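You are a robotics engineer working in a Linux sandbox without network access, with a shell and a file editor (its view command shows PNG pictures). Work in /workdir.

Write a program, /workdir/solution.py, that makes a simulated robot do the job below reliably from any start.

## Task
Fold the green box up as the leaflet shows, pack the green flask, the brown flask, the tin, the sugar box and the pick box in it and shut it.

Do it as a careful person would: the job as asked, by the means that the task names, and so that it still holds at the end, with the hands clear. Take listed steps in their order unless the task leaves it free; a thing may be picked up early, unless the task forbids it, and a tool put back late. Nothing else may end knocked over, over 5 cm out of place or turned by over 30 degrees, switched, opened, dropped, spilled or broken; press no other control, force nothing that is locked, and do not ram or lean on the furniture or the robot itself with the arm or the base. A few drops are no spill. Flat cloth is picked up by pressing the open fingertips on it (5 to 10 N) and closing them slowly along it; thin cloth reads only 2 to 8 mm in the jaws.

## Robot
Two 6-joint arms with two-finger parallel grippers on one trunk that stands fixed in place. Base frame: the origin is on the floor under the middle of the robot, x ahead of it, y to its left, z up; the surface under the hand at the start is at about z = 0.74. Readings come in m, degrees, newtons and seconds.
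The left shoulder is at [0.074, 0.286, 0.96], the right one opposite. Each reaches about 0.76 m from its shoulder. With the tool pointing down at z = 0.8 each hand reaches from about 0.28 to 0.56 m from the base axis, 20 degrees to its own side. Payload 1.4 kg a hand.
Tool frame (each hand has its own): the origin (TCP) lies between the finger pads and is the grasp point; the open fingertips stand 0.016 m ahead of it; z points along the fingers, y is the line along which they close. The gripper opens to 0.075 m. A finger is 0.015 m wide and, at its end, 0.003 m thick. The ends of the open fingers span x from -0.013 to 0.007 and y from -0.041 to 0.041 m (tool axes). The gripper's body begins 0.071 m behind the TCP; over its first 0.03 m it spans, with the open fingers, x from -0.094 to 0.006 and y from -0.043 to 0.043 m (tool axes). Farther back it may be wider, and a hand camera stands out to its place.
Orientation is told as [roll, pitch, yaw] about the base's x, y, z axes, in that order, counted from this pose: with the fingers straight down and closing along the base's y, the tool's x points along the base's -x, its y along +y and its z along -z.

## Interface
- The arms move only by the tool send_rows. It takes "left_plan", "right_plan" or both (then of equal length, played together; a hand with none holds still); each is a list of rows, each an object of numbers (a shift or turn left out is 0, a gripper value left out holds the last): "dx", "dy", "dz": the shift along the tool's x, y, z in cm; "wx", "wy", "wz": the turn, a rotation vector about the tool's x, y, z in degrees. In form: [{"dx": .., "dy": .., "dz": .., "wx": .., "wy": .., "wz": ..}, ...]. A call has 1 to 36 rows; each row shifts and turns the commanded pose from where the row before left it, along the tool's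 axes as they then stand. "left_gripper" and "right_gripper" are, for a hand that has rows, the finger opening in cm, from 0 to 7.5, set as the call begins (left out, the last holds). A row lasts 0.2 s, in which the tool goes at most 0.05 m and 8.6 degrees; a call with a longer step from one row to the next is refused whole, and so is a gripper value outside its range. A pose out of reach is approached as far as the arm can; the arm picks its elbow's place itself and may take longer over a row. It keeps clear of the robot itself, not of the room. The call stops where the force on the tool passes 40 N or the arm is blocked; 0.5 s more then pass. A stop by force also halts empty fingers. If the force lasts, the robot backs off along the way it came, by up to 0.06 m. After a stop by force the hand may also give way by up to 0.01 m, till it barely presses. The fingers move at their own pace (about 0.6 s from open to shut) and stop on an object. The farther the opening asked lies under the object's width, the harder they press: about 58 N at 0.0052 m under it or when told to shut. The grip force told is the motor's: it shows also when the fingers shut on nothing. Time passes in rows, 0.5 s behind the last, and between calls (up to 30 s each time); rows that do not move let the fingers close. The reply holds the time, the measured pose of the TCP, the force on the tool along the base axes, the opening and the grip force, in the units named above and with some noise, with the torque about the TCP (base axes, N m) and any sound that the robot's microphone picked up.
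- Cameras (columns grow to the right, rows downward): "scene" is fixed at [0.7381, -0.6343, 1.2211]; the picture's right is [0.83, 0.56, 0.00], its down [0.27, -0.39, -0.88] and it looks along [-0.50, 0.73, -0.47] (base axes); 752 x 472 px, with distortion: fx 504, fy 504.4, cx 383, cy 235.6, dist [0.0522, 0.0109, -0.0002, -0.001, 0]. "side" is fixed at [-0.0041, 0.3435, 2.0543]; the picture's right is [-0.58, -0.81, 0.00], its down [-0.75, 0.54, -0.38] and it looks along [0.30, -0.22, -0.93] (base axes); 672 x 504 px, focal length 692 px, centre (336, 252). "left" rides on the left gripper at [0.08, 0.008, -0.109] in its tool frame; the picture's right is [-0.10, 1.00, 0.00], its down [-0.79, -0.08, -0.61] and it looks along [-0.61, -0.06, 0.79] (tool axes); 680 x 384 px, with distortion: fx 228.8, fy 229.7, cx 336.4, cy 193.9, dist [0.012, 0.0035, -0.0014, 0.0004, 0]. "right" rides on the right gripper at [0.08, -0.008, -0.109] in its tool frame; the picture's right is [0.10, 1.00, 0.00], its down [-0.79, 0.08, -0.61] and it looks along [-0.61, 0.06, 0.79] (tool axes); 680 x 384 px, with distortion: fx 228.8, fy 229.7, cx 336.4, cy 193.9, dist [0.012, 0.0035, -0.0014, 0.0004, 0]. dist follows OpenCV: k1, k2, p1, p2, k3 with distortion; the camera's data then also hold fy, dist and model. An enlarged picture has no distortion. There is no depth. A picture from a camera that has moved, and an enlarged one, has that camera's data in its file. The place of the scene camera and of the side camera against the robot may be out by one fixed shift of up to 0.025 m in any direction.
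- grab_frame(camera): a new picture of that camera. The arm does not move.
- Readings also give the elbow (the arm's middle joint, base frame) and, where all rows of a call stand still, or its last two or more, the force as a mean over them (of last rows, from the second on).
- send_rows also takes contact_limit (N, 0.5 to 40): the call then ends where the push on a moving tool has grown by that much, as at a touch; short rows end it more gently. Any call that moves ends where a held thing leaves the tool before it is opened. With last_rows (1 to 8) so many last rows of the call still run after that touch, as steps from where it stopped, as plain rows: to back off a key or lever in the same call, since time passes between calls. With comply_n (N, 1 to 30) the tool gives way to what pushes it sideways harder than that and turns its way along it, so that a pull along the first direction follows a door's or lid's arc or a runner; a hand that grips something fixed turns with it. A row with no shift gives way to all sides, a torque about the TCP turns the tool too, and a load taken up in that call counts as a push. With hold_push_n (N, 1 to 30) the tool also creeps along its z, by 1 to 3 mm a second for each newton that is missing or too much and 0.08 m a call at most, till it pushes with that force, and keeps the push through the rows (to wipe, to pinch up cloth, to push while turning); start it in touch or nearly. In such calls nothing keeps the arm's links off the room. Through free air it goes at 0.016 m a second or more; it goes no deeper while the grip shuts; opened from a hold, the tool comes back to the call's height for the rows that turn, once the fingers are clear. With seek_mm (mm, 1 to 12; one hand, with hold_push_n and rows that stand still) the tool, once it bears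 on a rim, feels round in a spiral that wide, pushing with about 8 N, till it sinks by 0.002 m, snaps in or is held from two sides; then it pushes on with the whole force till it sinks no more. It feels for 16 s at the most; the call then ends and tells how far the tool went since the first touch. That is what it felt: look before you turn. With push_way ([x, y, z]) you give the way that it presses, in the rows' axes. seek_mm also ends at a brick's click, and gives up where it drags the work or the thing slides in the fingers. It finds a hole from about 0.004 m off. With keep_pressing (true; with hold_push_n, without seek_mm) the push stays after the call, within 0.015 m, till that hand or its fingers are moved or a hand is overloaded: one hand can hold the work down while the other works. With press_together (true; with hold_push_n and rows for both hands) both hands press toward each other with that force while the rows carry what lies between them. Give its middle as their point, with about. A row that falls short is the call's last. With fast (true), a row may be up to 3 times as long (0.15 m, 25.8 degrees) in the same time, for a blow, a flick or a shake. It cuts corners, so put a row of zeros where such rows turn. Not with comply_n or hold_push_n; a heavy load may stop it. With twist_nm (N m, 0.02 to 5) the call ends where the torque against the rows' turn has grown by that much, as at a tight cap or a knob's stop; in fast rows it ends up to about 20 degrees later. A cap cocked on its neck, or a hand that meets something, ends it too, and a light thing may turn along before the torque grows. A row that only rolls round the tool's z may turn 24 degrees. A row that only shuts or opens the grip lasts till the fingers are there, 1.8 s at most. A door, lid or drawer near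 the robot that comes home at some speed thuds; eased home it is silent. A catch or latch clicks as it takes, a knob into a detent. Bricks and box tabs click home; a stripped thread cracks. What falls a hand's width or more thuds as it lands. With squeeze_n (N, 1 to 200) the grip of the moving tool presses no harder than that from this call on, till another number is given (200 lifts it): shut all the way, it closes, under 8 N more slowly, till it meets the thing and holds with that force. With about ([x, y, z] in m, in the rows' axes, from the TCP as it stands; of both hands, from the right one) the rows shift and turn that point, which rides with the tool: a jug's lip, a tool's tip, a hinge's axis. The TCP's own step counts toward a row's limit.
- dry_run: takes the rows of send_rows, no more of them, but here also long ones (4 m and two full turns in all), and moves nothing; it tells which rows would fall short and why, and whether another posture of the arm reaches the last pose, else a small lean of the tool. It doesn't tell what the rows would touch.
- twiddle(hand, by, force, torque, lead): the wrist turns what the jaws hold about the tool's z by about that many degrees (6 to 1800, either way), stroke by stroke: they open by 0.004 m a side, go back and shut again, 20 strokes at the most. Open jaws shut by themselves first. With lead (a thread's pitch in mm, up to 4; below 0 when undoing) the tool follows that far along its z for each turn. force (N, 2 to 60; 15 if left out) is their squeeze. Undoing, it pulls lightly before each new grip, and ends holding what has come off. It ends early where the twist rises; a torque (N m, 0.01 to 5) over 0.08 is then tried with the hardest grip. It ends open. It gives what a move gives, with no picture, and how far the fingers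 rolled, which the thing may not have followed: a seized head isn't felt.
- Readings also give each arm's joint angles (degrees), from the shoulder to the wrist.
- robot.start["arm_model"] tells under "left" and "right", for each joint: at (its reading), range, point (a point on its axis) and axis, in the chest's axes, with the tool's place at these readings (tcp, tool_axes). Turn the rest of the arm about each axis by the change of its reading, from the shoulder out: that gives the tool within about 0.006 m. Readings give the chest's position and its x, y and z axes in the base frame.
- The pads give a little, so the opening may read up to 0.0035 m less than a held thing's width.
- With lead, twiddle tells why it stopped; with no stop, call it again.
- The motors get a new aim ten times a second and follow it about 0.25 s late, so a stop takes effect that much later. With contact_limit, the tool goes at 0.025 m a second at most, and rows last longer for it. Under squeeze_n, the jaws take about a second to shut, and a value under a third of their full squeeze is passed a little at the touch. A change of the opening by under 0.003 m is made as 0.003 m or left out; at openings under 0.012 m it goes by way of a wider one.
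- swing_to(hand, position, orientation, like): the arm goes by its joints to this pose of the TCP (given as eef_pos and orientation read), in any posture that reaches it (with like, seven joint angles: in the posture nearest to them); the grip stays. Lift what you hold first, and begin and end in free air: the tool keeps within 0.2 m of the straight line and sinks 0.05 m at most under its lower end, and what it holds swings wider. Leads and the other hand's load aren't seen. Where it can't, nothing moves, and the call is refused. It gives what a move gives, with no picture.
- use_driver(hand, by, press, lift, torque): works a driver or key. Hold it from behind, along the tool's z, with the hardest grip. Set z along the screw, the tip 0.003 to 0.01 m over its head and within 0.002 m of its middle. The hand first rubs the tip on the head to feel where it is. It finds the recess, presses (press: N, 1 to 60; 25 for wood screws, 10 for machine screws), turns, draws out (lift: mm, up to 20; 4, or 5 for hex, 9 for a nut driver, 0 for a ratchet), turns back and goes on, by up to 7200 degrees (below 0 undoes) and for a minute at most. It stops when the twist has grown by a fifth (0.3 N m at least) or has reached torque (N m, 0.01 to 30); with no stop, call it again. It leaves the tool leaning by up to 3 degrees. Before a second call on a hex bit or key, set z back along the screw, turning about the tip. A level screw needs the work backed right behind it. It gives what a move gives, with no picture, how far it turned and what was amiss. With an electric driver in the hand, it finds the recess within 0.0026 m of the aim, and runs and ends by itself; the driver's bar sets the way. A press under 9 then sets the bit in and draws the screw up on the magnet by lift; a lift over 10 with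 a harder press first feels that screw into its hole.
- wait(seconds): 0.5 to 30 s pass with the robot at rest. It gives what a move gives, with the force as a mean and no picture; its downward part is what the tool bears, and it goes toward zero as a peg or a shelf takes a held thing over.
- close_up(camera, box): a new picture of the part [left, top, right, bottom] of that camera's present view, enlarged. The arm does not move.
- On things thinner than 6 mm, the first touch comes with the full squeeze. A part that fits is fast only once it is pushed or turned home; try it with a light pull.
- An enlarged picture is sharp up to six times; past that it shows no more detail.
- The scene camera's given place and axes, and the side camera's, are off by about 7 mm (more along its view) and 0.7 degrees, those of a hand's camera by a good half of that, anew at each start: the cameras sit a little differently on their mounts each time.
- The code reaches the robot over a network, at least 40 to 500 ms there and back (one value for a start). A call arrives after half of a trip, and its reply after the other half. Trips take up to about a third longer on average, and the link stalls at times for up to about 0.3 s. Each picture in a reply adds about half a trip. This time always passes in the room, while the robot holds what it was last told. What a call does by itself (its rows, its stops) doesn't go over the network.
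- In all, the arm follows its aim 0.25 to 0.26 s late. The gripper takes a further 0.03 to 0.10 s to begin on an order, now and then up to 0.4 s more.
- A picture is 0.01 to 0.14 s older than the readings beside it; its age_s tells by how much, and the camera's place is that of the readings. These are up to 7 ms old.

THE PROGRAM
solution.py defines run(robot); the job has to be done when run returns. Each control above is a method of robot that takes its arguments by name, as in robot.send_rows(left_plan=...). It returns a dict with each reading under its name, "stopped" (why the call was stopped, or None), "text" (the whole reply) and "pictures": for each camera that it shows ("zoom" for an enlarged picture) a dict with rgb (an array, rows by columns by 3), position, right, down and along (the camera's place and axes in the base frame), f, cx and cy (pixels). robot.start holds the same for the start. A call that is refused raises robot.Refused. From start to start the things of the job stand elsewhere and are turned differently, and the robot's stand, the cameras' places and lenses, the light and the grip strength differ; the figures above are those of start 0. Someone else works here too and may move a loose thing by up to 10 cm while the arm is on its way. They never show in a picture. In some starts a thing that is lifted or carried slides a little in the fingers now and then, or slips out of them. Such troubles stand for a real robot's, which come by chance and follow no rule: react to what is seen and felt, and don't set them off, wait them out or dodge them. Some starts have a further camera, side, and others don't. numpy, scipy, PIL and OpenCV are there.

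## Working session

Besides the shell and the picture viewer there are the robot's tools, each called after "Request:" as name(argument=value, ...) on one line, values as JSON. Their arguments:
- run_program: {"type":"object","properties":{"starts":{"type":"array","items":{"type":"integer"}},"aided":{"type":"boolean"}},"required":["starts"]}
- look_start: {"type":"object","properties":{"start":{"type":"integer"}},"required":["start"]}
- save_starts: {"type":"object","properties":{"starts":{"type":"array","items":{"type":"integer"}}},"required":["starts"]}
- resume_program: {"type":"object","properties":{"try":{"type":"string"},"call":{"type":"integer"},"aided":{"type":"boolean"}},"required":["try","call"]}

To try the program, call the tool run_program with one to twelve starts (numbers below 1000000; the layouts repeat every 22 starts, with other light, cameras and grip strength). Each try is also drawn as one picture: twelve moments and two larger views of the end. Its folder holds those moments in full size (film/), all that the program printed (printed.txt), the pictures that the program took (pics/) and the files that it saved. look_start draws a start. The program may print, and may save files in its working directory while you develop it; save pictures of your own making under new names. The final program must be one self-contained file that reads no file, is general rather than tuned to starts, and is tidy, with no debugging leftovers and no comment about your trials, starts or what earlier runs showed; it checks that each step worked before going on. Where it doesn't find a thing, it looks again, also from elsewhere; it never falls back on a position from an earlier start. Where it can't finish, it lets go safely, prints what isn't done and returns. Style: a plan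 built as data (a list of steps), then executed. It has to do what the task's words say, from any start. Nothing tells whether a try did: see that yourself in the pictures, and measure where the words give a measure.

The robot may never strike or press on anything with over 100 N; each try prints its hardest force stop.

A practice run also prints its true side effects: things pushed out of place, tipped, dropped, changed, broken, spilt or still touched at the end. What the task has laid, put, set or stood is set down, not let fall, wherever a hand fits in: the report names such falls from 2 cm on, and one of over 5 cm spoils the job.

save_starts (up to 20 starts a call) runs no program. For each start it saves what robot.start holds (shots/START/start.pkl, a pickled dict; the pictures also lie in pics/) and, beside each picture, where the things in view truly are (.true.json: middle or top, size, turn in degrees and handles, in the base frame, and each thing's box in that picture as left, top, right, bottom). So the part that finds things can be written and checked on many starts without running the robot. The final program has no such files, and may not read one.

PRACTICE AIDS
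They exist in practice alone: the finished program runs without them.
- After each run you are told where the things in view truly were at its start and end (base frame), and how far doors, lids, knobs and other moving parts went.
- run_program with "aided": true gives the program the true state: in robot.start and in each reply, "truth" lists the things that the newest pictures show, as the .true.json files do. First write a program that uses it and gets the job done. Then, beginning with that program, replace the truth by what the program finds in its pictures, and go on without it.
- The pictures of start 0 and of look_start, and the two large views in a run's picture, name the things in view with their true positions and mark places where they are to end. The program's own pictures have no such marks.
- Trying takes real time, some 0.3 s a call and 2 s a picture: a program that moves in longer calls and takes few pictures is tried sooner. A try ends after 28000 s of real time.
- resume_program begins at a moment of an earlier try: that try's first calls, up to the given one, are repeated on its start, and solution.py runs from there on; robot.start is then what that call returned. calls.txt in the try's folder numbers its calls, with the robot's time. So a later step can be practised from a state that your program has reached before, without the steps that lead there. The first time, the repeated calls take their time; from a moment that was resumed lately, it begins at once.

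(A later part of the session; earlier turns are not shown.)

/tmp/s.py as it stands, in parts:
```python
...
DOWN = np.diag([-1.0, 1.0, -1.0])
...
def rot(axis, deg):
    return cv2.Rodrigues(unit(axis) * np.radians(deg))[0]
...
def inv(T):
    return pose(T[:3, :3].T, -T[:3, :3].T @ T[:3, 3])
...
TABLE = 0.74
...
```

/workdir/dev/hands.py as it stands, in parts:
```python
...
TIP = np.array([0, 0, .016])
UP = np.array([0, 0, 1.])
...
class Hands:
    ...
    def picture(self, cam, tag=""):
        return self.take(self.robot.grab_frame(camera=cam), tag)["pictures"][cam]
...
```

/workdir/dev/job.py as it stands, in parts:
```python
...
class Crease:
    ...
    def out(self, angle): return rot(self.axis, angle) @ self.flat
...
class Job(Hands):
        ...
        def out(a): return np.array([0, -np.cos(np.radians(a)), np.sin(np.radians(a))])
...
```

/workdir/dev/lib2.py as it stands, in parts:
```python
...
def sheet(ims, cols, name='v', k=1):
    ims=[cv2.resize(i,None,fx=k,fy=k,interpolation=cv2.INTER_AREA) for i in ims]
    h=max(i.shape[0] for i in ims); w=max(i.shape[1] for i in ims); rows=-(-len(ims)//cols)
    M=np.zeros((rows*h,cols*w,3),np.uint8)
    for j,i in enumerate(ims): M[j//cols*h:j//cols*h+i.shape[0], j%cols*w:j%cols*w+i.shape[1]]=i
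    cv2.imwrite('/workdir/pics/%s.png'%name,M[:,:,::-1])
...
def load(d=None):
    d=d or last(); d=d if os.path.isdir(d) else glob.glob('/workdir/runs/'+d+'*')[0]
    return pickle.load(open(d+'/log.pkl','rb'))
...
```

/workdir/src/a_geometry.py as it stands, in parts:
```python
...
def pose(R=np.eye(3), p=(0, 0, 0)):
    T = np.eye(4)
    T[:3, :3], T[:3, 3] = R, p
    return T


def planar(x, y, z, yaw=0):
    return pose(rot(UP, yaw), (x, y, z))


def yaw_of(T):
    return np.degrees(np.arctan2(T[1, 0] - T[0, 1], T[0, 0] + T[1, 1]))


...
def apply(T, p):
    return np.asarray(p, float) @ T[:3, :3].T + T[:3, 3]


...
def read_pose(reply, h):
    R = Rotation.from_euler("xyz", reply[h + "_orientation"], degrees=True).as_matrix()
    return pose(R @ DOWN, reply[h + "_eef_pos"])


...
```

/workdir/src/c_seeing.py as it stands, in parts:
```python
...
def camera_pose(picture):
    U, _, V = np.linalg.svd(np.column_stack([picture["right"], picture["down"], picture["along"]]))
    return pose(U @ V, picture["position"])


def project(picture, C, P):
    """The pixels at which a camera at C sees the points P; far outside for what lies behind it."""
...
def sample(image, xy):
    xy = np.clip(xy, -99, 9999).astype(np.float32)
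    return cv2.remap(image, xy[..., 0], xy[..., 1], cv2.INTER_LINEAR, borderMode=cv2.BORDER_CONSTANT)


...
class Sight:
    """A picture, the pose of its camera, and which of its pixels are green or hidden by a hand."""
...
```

View /workdir/pics/v.png

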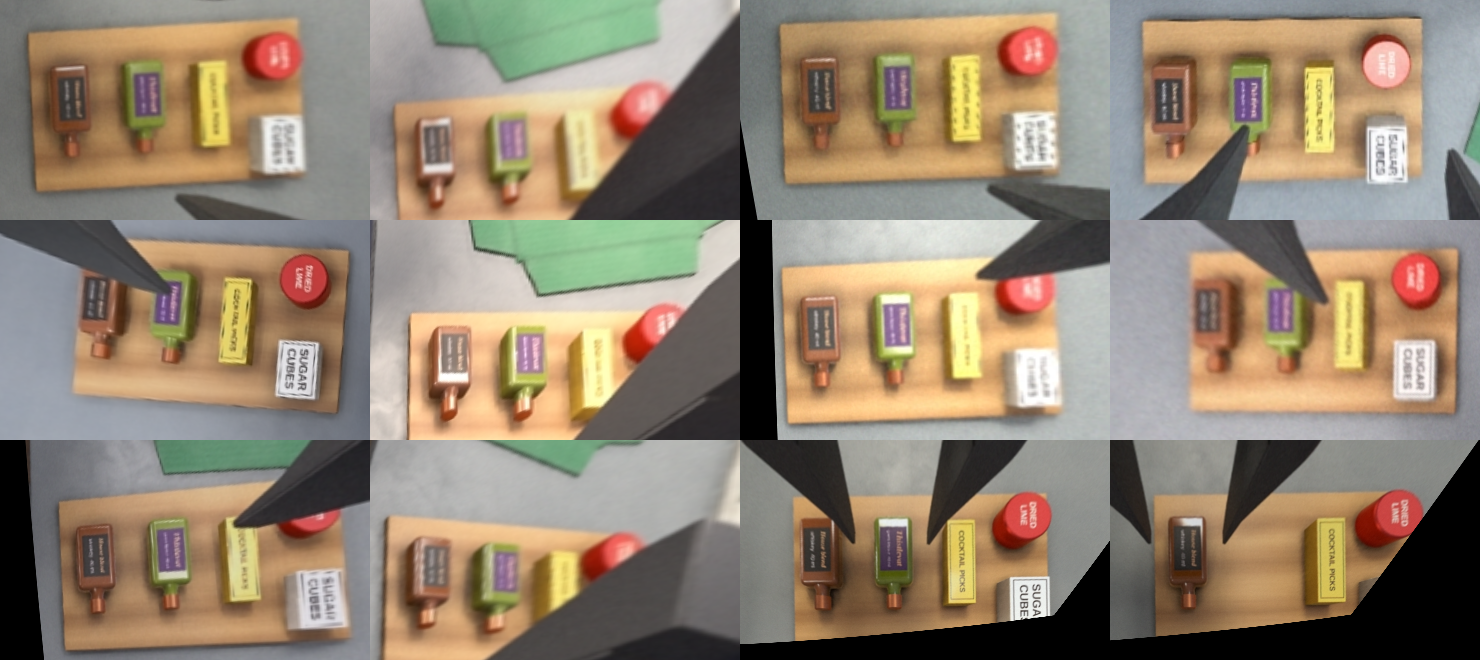

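```bash
cd /workdir && cat > src/d_goods.py <<'EOF'
# ---------------------------------------------------------------- seeing the goods
# A good's frame lies in the middle of its underside, x along its length (toward a flask's cap).

BOARD = .008
Good = namedtuple("Good", "length width height colour label hold squeeze")
GOODS = {"green flask": Good(.094, .04, .02, "olive", "purple", -.012, 14),
         "brown flask": Good(.094, .04, .02, "brown", "black", -.012, 14),
         "tin": Good(.049, .049, .019, "red", None, 0, 9),
         "sugar box": Good(.056, .04, .02, "white", None, 0, 5),
         "pick box": Good(.085, .028, .018, "yellow", None, 0, 5)}


def colour_maps(rgb):
    """For each colour of the goods and their board, how much each pixel has it, from 0 to 1."""
    f = cv2.GaussianBlur(rgb.astype(np.float32), (0, 0), .6) + 1
    grey = f[(f.min(2) > .8 * f.max(2)) & (f.max(2) > 70) & (f.max(2) < 245)]
    grey = np.median(grey, 0) if len(grey) else np.full(3, 150, np.float32)
    hue, strength, light = cv2.split(cv2.cvtColor(f / grey, cv2.COLOR_RGB2HSV))

    def over(x, low, high):
        return np.clip((x - low) / (high - low), 0, 1)

    def tone(low, high, least):
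        return over(np.abs((hue - (low + high) / 2 + 180) % 360 - 180), (high - low) / 2 + 3, (high - low) / 2 - 3) \
            * over(strength, least - .06, least + .06)

    pale = cv2.morphologyEx(f.min(2), cv2.MORPH_CLOSE, np.ones((5, 5), np.uint8))
    around = cv2.medianBlur(np.clip(f.max(2), 0, 255).astype(np.uint8), 151).astype(np.float32) + 1
    return {"red": tone(-18, 9, .22), "brown": tone(6, 24, .38), "tan": tone(24, 43, .25), "yellow": tone(45, 62, .3),
            "olive": tone(63, 110, .3), "purple": tone(252, 325, .2),
            "black": over(strength, .42, .3) * over(f.max(2) / around, .85, .65),
            "white": over(strength, .25, .17) * over(pale / around, .85, 1.1)}


def good_shape(good):
    """Points on a good's body, on its label and in a band round it, and the weight of each."""
    x, y = (a.ravel() for a in np.meshgrid(np.arange(-.06, .0601, .004), np.arange(-.036, .0361, .003)))

    def beyond(low, high, half):
        return np.maximum(np.abs(x - (low + high) / 2) - (high - low) / 2, np.abs(y) - half)

    label, cap = np.zeros(len(x), bool), np.zeros(len(x), bool)
    if good.label:
        outside, label, cap = beyond(-.047, .019, .02), beyond(-.034, .006, .011) < 0, beyond(.03, .047, .007) < 0
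        body = (outside < 0) & (beyond(-.038, .01, .014) > 0)
        outside = np.minimum(outside, beyond(0, .047, .008))
    else:
        square = beyond(-good.length / 2, good.length / 2, good.width / 2)
        outside = np.hypot(x, y) - good.width / 2 if good.length == good.width else square
        body = outside < 0
    band, share = (outside > .003) & (outside < .01), .55 if good.label else 1
    parts = [(good.colour, body, share), (good.colour, band, -.8), (good.label, label, .3), ("brown", cap, .15)]
    return [(colour, np.column_stack([x[m], y[m]]), w) for colour, m, w in parts if m.any()], np.column_stack([x[band], y[band]])


def find_good(sight, name, near, span):
    """The pose of a good that lies within span of a place, and how well it matches (1 at best)."""
    if not hasattr(sight, "colours"):
        sight.colours = colour_maps(sight.picture["rgb"])
    good, cell, eye = GOODS[name], .0015, sight.C[:3, 3]
    parts, band = good_shape(good)
    half = int((span + .08) / cell)
    offsets = np.stack(np.meshgrid(*[np.arange(-half, half + 1)] * 2, [0], indexing="ij"), -1)[:, :, 0] * cell
    middle = np.array([near[0], near[1], TABLE + (BOARD + good.height) / 2])
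    xy = project(sight.picture, sight.C, middle + offsets)
    maps = {colour: sample(sight.colours[colour] * sight.open, xy) for colour in {"tan", *(p[0] for p in parts)}}

    def mean(image, cells, points, yaw):
        at = cells[:, None] + np.round(points @ rot(UP, yaw)[:2, :2].T / cell).astype(int)
        return image[at[..., 0], at[..., 1]].mean(1)

    def best(centre, reach, stride, yaws):
        cells = centre + np.array(list(itertools.product(range(-reach, reach + 1, stride), repeat=2)))
        scores = np.array([sum(w * mean(maps[colour], cells, points, yaw) for colour, points, w in parts) for yaw in yaws])
        top = np.argwhere(scores > scores.max() - .015)
        top = top[np.abs(cells[top[:, 1]] - cells[scores.max(0).argmax()]).max(1) < 6]
        top = top[np.abs(yaws[top[:, 0]] - yaws[scores.max(1).argmax()]) < 13]
        return scores.max(), cells[top[:, 1]].mean(0), yaws[top[:, 0]].mean()

    turn = 360 if good.label else 1 if good.length == good.width else 180
    _, centre, yaw = best(np.array([half, half]), int(span / cell), 3, np.arange(0, turn, 12))
    score, centre, yaw = best(np.round(centre).astype(int), 4, 1, yaw + np.arange(-12, 13, 2))
    base = TABLE + BOARD * (mean(maps["tan"], np.round(centre).astype(int)[None], band, yaw)[0] > .2)
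    ray = middle + [*(centre - half) * cell, 0] - eye
    at = eye + ray * (base + good.height / 2 - eye[2]) / ray[2]
    return planar(at[0], at[1], base, yaw), score


EOF
cat > dev/t1.py <<'EOF'
exec(open('/workdir/dev/lib2.py').read())
ims=[]
REL={"green flask":(0,-.069),"brown flask":(.001,-.145),"tin":(-.046,.066),"sugar box":(.044,.067),"pick box":(0,0)}
for s in (0,2,5,9,10,12,14,16,17,19,13,6):
    S=pickle.load(open('shots/%d/start.pkl'%s,'rb')); p=S['pictures']['right']; T={}
    for f in glob.glob('shots/%d/pics/*.true.json'%s):
        for t in json.load(open(f))['things']: T[t['name']]=t
    si=Sight(p,camera_pose(p),[(read_pose(S,'right'),.075)]); t0=time.time(); im=p['rgb'].copy(); out=[]
    for n,g in GOODS.items():
        X,sc=find_good(si,n,T['pick box']['centre'],.2)
        out.append('%.2f/%d/%4.0f'%(sc,X[2,3]>.745,(yaw_of(X)-T[n]['yaw']+180)%360-180))
        P=apply(X,np.array([(1,0,0),(1,1,0),(-1,1,0),(-1,-1,0),(1,-1,0),(1,0,0),(0,0,0)])*[g.length/2,g.width/2,0]+[0,0,g.height])
        cv2.polylines(im,[np.round(project(p,si.C,P)).astype(np.int32)],False,(0,255,255) if sc>.35 else (255,0,255),1)
    print(s,*out,'%.1fs'%(time.time()-t0)); c=project(p,si.C,np.array(T['pick box']['centre'])); x=int(np.clip(c[0]-150,0,380)); ims.append(im[:240,x:x+300])
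sheet(ims,4,k=1.25)
L=load('057')
for l in L:
    if l['tag'].startswith('hover'):
        h=list(l['pictures'])[0]; n=l['tag'][6:]; si=Sight(l['pictures'][h],l['T'][h]@l['mount'][h],[(l['T'][h],l[h+'_gripper_width'])]); X,sc=find_good(si,n,l['T'][h][:3,3],.12)
        G=inv(X)@l['goal'][h]; print(h,n,'%.2f'%sc,X[2,3],np.round(apply(G,TIP)[:2]*1000,1),'%.1f'%((yaw_of(G@pose(DOWN))+90)%180-90))
EOF
python3 dev/t1.py
```

```text
0 0.47/1/   0 0.82/1/   2 0.86/1/  79 0.82/1/-176 0.89/1/-178 4.0s
2 0.27/1/   3 0.53/1/   1 0.05/1/  90 0.64/0/  99 0.40/1/-178 4.1s
5 0.53/1/  -1 0.83/1/   1 0.89/1/  88 0.90/1/-178 0.92/1/-179 4.0s
9 0.35/1/ -77 0.70/1/   1 0.12/1/  -4 0.94/1/  -0 0.90/1/   1 4.1s
10 0.34/1/-105 0.56/1/   8 0.94/1/ -98 1.00/1/  -3 0.82/1/  -4 4.0s
12 0.18/1/  -3 0.49/1/  -3 0.09/1/  88 0.69/1/ 178 0.47/1/ 149 4.1s
14 0.41/1/   1 0.81/1/   2 0.55/1/  81 0.84/1/-177 0.85/1/-178 4.1s
16 0.15/1/  98 0.44/1/  -4 0.00/1/  98 0.68/0/-173 0.05/1/-156 4.1s
17 0.38/1/   8 0.68/1/   6 0.95/1/-120 0.99/1/  -1 0.97/1/  -2 4.1s
19 0.45/1/   2 0.87/1/   2 0.04/1/  83 0.82/1/-175 0.69/1/-178 3.8s
13 0.29/1/ -79 0.43/1/  -5 0.03/1/  75 0.62/0/-126 0.42/1/ 175 4.0s
6 0.34/1/  -3 0.39/1/  -1 0.78/0/  84 0.57/0/ 136 0.98/1/-179 4.1s
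right green flask 0.59 0.748 [-13.1  -1. ] -1.0
left green flask 0.67 0.74 [-11.4   1.3] -1.0
right brown flask 0.66 0.748 [-12.6  -0.9] -0.6
left brown flask 0.63 0.74 [-10.3   1.6] -0.3
right tin 0.84 0.748 [ 1.4 -2.6] -87.5
left tin 0.82 0.74 [-6.  -0.5] 2.0
right sugar box 0.95 0.748 [ 4.9 -1.1] -1.1
left sugar box 0.97 0.74 [-6.2 -0.8] -3.0
right pick box 0.32 0.748 [ 3.9 -1.4] -1.3
left pick box 0.26 0.74 [ 8.5 -0.8] -1.7
```

View /workdir/pics/v.png

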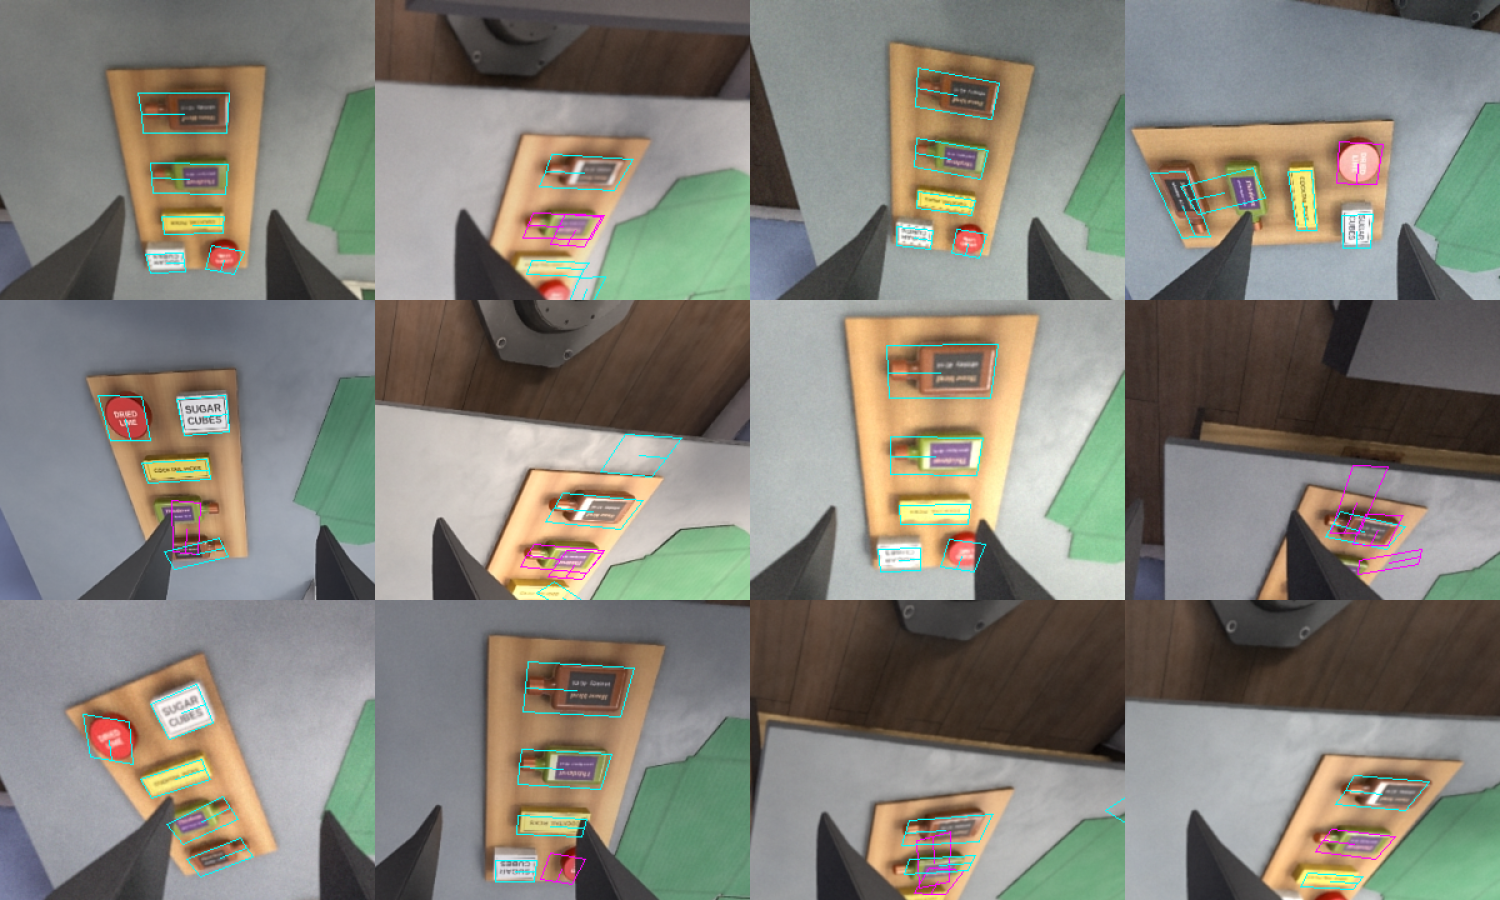

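```bash
cd /workdir && ls -la . src dev && wc -l src/* dev/*.py && cat src/a_geometry.py
```

```text
.:
total 88
drwxr-xr-x  8 agent agent  4096 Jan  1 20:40 .
drwxr-xr-x 22 root  root   4096 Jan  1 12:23 ..
drwxr-xr-x  2 agent agent  4096 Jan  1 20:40 dev
drwxr-xr-x  2 agent agent  4096 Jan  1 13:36 pics
drwxr-xr-x 64 agent agent  4096 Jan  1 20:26 runs
drwxr-xr-x 22 agent agent  4096 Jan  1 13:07 shots
-rw-r--r--  1 agent agent 46801 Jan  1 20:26 solution.py
drwxr-xr-x  2 agent agent  4096 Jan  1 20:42 src
drwxr-xr-x  3 agent agent  4096 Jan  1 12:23 start0

dev:
total 132
drwxr-xr-x 2 agent agent  4096 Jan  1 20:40 .
drwxr-xr-x 8 agent agent  4096 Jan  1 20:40 ..
-rw-r--r-- 1 agent agent  7082 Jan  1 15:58 core.py
-rw-r--r-- 1 agent agent   515 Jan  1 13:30 e1.py
-rw-r--r-- 1 agent agent  1845 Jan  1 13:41 e2.py
-rw-r--r-- 1 agent agent  1097 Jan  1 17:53 e3.py
-rw-r--r-- 1 agent agent  1623 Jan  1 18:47 e4.py
-rw-r--r-- 1 agent agent   323 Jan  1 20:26 e5.py
-rw-r--r-- 1 agent agent   502 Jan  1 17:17 e6.py
-rw-r--r-- 1 agent agent  3162 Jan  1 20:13 exp.py
-rw-r--r-- 1 agent agent  7741 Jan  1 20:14 hands.py
-rw-r--r-- 1 agent agent 17657 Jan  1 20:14 job.py
-rw-r--r-- 1 agent agent  3671 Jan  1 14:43 kin.py
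-rw-r--r-- 1 agent agent   903 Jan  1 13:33 lib.py
-rw-r--r-- 1 agent agent  1582 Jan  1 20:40 lib2.py
-rwxr-xr-x 1 agent agent   119 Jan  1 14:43 mk.sh
-rw-r--r-- 1 agent agent  2997 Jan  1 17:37 mock.py
-rw-r--r-- 1 agent agent  7165 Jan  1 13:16 model.py
-rw-r--r-- 1 agent agent  1203 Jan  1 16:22 p1.py
-rw-r--r-- 1 agent agent  1585 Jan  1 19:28 p2.py
-rw-r--r-- 1 agent agent   463 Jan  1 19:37 p3.py
-rw-r--r-- 1 agent agent  1356 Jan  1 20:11 p4.py
-rw-r--r-- 1 agent agent   923 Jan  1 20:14 p5.py
-rw-r--r-- 1 agent agent  4021 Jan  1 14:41 plan.py
-rw-r--r-- 1 agent agent  1497 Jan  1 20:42 t1.py
-rw-r--r-- 1 agent agent   475 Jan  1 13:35 v.py

src:
total 48
drwxr-xr-x 2 agent agent  4096 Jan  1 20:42 .
drwxr-xr-x 8 agent agent  4096 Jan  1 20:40 ..
-rw-r--r-- 1 agent agent  8805 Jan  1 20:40 a_geometry.py
-rw-r--r-- 1 agent agent  5744 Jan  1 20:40 b_box.py
-rw-r--r-- 1 agent agent 12038 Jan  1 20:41 c_seeing.py
-rw-r--r-- 1 agent agent  5075 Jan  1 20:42 d_goods.py
   245 src/a_geometry.py
   124 src/b_box.py
   223 src/c_seeing.py
    88 src/d_goods.py
   114 dev/core.py
     7 dev/e1.py
    24 dev/e2.py
    15 dev/e3.py
    14 dev/e4.py
     5 dev/e5.py
     8 dev/e6.py
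    43 dev/exp.py
   117 dev/hands.py
   189 dev/job.py
    74 dev/kin.py
    19 dev/lib.py
    22 dev/lib2.py
    44 dev/mock.py
   118 dev/model.py
    14 dev/p1.py
    24 dev/p2.py
    10 dev/p3.py
    24 dev/p4.py
    13 dev/p5.py
    60 dev/plan.py
    20 dev/t1.py
     8 dev/v.py
  1666 total
"""Folds the green mailer box, packs the five goods in it and shuts it.

The left hand folds and packs; the right hand holds the blank, passes the goods over and
pushes the lid. Both arms are calibrated against the flat blank with their own cameras.
Lengths are in m, angles in degrees and forces in N unless a comment says otherwise.
"""
import itertools
import re
from collections import namedtuple

import cv2
import numpy as np
from scipy import ndimage
from scipy.optimize import least_squares
from scipy.spatial.transform import Rotation

HANDS = ("left", "right")
TABLE = 0.74
UP = np.array([0, 0, 1.])
TIP = np.array([0, 0, .016])          # the fingertips in the tool's frame
DOWN = np.diag([-1., 1., -1.])        # the tool's axes at orientation 0, 0, 0


class Trouble(Exception):
    """Something did not go as meant; the step is begun anew."""


# ---------------------------------------------------------------- poses

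def unit(v):
    return np.asarray(v, float) / (np.linalg.norm(v) + 1e-12)


def rot(axis, angle):
    return cv2.Rodrigues(unit(axis) * np.radians(angle))[0]


def rotvec(R):
    return np.degrees(Rotation.from_matrix(R).as_rotvec())


def pose(R=np.eye(3), p=(0, 0, 0)):
    T = np.eye(4)
    T[:3, :3], T[:3, 3] = R, p
    return T


def planar(x, y, z, yaw=0):
    return pose(rot(UP, yaw), (x, y, z))


def yaw_of(T):
    return np.degrees(np.arctan2(T[1, 0] - T[0, 1], T[0, 0] + T[1, 1]))


def inv(T):
    return pose(T[:3, :3].T, -T[:3, :3].T @ T[:3, 3])


def apply(T, p):
    return np.asarray(p, float) @ T[:3, :3].T + T[:3, 3]


def shifted(T, d):
    return pose(p=d) @ T


def hinged(axis, angle, at):
    R = rot(axis, angle)
    return pose(R, at - R @ at)


def nudge(T, d):
    """T after a shift d[:3] and a turn d[3:] (radians) along its own axes."""
    return T @ pose(Rotation.from_rotvec(d[3:]).as_matrix(), d[:3])


def blend(A, B, t):
    w = Rotation.from_matrix(A[:3, :3].T @ B[:3, :3]).as_rotvec()
    return pose(A[:3, :3] @ Rotation.from_rotvec(w * t).as_matrix(), A[:3, 3] * (1 - t) + B[:3, 3] * t)


def apart(A, B):
    """The distance and the angle between two poses."""
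    D = inv(A) @ B
    return np.linalg.norm(D[:3, 3]), np.linalg.norm(rotvec(D[:3, :3]))


def tool(z, x):
    z = unit(z)
    x = unit(x - z * np.dot(x, z))
    return np.column_stack([x, np.cross(z, x), z])


def attitude(azimuth, a=0, b=0):
    """Fingers down, the camera toward the azimuth, the hand's top leaning by a toward x and by b toward y."""
    return Rotation.from_rotvec(np.radians([-b, a, 0])).as_matrix() @ tool(-UP, rot(UP, azimuth)[:, 0])


def tip_pose(R, p, y=0):
    """The tool's pose with the point y beside the middle of the fingertips at p."""
    return pose(R, np.asarray(p, float) - R @ (0, y, TIP[2]))


# ---------------------------------------------------------------- arms

LIMITS = np.array([[-148, 173], [-88, 118], [2, 175], [-88, 88], [2, 178], [-118, 118.]])
STIFFNESS = np.array([80, 80, 80, 10, 10, 10])      # N m per radian
SAG = np.array([0, .09, .13, .35, .7, 0])           # unread give, degrees per N m
LATER = np.array([0, 0, 0, .09, .09, .09])          # s by which the wrist lags the big joints


def sign_of(h):
    return 1 if h == "left" else -1


def foot(h):
    return np.array([.06, .3 * sign_of(h), .96])


def read_pose(reply, h):
    R = Rotation.from_euler("xyz", reply[h + "_orientation"], degrees=True).as_matrix()
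    return pose(R @ DOWN, reply[h + "_eef_pos"])


def chain(h, q):
    """The tool's pose at the joint angles q, and a point on and the direction of each joint's axis."""
    s = sign_of(h)
    points = foot(h) + [[0, 0, 0], [.02, 0, 0], [.02, 0, .264], [-.04, 0, .509], [-.04, 0, .583], [-.04, 0, .583]]
    axes = np.array([[0, 0, -s], [0, 1, 0], [0, 1, 0], [0, 1, 0], [-s, 0, 0], [0, 1, 0.]])
    M, P, A = np.eye(4), [], []
    for p, a, angle in zip(points, axes, q):
        P.append(apply(M, p))
        A.append(M[:3, :3] @ a)
        M = M @ hinged(a, angle, p)
    return M @ pose(tool((0, -s, 0), (1, 0, 0)), (.064, .1337 * s, 1.543)), np.array(P), np.array(A)


def fk(h, q):
    return chain(h, q)[0]


def ik(h, T):
    """The joint angles for a pose of the tool, and their least margin to a limit."""
    s, x, z = sign_of(h), T[:3, 0], T[:3, 2]
    wrist = T[:3, 3] - .044 * x - .1663 * z - foot(h)
    out = unit(wrist * [1, 1, 0])
    pitch = np.arctan2(z @ out, z[2])
    pitch += 2 * np.pi * (pitch < -1)
    r, height = wrist @ out - .02 - .074 * np.sin(pitch), wrist[2] - .074 * np.cos(pitch)
    upper, fore, d = .264, np.hypot(.06, .245), np.hypot(r, height)
    bend = np.arccos(np.clip((d * d - upper ** 2 - fore ** 2) / (2 * upper * fore), -1, 1))
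    q2 = np.arctan2(r, height) - np.arctan2(fore * np.sin(bend), upper + fore * np.cos(bend))
    q3 = bend + np.arctan2(.06, .245)
    q5 = np.arccos(np.clip(-s * z @ np.cross(UP, out), -1, 1))
    across = np.cos(pitch) * out - np.sin(pitch) * UP
    q6 = np.arctan2(-s * np.cross(across, x) @ z, across @ x)
    q = np.degrees([-s * np.arctan2(out[1], out[0]), q2, q3, pitch - q2 - q3, q5, q6])
    return q, min((q - LIMITS[:, 0]).min(), (LIMITS[:, 1] - q).min(), (upper + fore - d) * 1000)


def weight(h, q):
    """The torque of the arm's own weight on each joint."""
    T, P, A = chain(h, q)
    links = list(zip((1.5, 1, .5, .9), [*(P[1:4] + P[2:5]) / 2, P[4] + T[:3, 2] * .05]))
    torques = [sum(A[j] @ np.cross(at - P[j], -9.81 * mass * UP) for mass, at in links[j - 1:]) for j in range(1, 5)]
    return np.array([0, *torques, 0])


def strain(h, q, load):
    """How far the joints' aim must lie beyond q to exert load: a force (base axes) and its place (tool axes)."""
    T, P, A = chain(h, q)
    return np.degrees(np.cross(A, apply(T, load[3:]) - P) @ load[:3] / STIFFNESS)


def friction(h, q, load):
    """By how much each joint trails its aim, and by how much it sags."""
    own = weight(h, q)
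    net = own - np.radians(strain(h, q, load)) * STIFFNESS
    return [.35, .15, .15, .7, .65, .6] + np.abs(net) * [.15, .15, .19, 1, 1, 0], own * [0, .03, .06, 0, 0, 0]


def camera_mount(h):
    s = sign_of(h)
    return pose(tool((-.61, -.06 * s, .79), (-.0977 * s, .9952, 0)), (.08, .008 * s, -.109))


class Arm:
    """Where a hand truly is for given joint readings, as learnt from its camera's views.

    The offsets of the joints, of the arm's foot and of the camera's mount are fitted; what they
    leave over is kept as a smooth function of the joint angles.
    """
    PRIOR = np.r_[2, 2, 2, 5, 2, 2, 20, 20, 12, .4, .4, 4, 4, 4, .5, .5, .5]      # degrees and mm
    SPREAD = np.array([5, 2, 1.5, .2, .2, .2])
    NOISE = np.array([.8, .8, .8, .2, .2, .2])

    def __init__(self, h):
        self.h, self.x, self.seen, self.rest = h, np.zeros(17), [], None

    @staticmethod
    def likeness(A, B):
        return np.exp(-.5 * (((A[:, None] - B[None]) / [35, 25, 25, 50, 70, 200]) ** 2).sum(-1))

    def rigid(self, q, x):
        base = pose(p=foot(self.h) - .04 * UP)
        return nudge(base, np.r_[x[6:9] / 1000, np.radians(x[9:11]), 0]) @ inv(base) @ fk(self.h, q + x[:6])

    def mount(self, x=None):
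        x = self.x if x is None else x
        return nudge(camera_mount(self.h), np.r_[x[11:14] / 1000, np.radians(x[14:])])

    def true_pose(self, q):
        T = self.rigid(q + weight(self.h, q) * SAG, self.x)
        if self.rest is None:
            return T
        d = (self.likeness(q[None], self.rest[0]) @ self.rest[1])[0]
        return pose(Rotation.from_rotvec(np.radians(d[3:])).as_matrix() @ T[:3, :3], T[:3, 3] + d[:3] / 1000)

    def joints_for(self, T):
        aim = T
        for _ in range(4):
            q = ik(self.h, aim)[0]
            true, read = self.true_pose(q), fk(self.h, q)
            aim = pose(T[:3, :3] @ true[:3, :3].T @ read[:3, :3], read[:3, 3] + T[:3, 3] - true[:3, 3])
        return ik(self.h, aim)

    def learn(self, q, camera):
        self.seen.append((q, q + weight(self.h, q) * SAG, camera))
        Q = np.array([s[0] for s in self.seen])
        spreads = [self.likeness(Q, Q) * s ** 2 + np.eye(len(Q)) * n ** 2 for s, n in zip(self.SPREAD, self.NOISE)]
        whiten = [np.linalg.inv(np.linalg.cholesky(K)) for K in spreads]

        def errors(x):
            pairs = [(C @ inv(self.mount(x)), self.rigid(sagged, x)) for _, sagged, C in self.seen]
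            return np.array([np.r_[(A - B)[:3, 3] * 1000, rotvec(A[:3, :3] @ B[:3, :3].T)] for A, B in pairs]).T

        def misfit(x):
            return np.concatenate([W @ e for W, e in zip(whiten, errors(x))] + [x / self.PRIOR])

        self.x = least_squares(misfit, self.x, max_nfev=3).x
        left_over = zip(self.SPREAD, spreads, errors(self.x))
        self.rest = Q, np.column_stack([s ** 2 * np.linalg.solve(K, e) for s, K, e in left_over])
```

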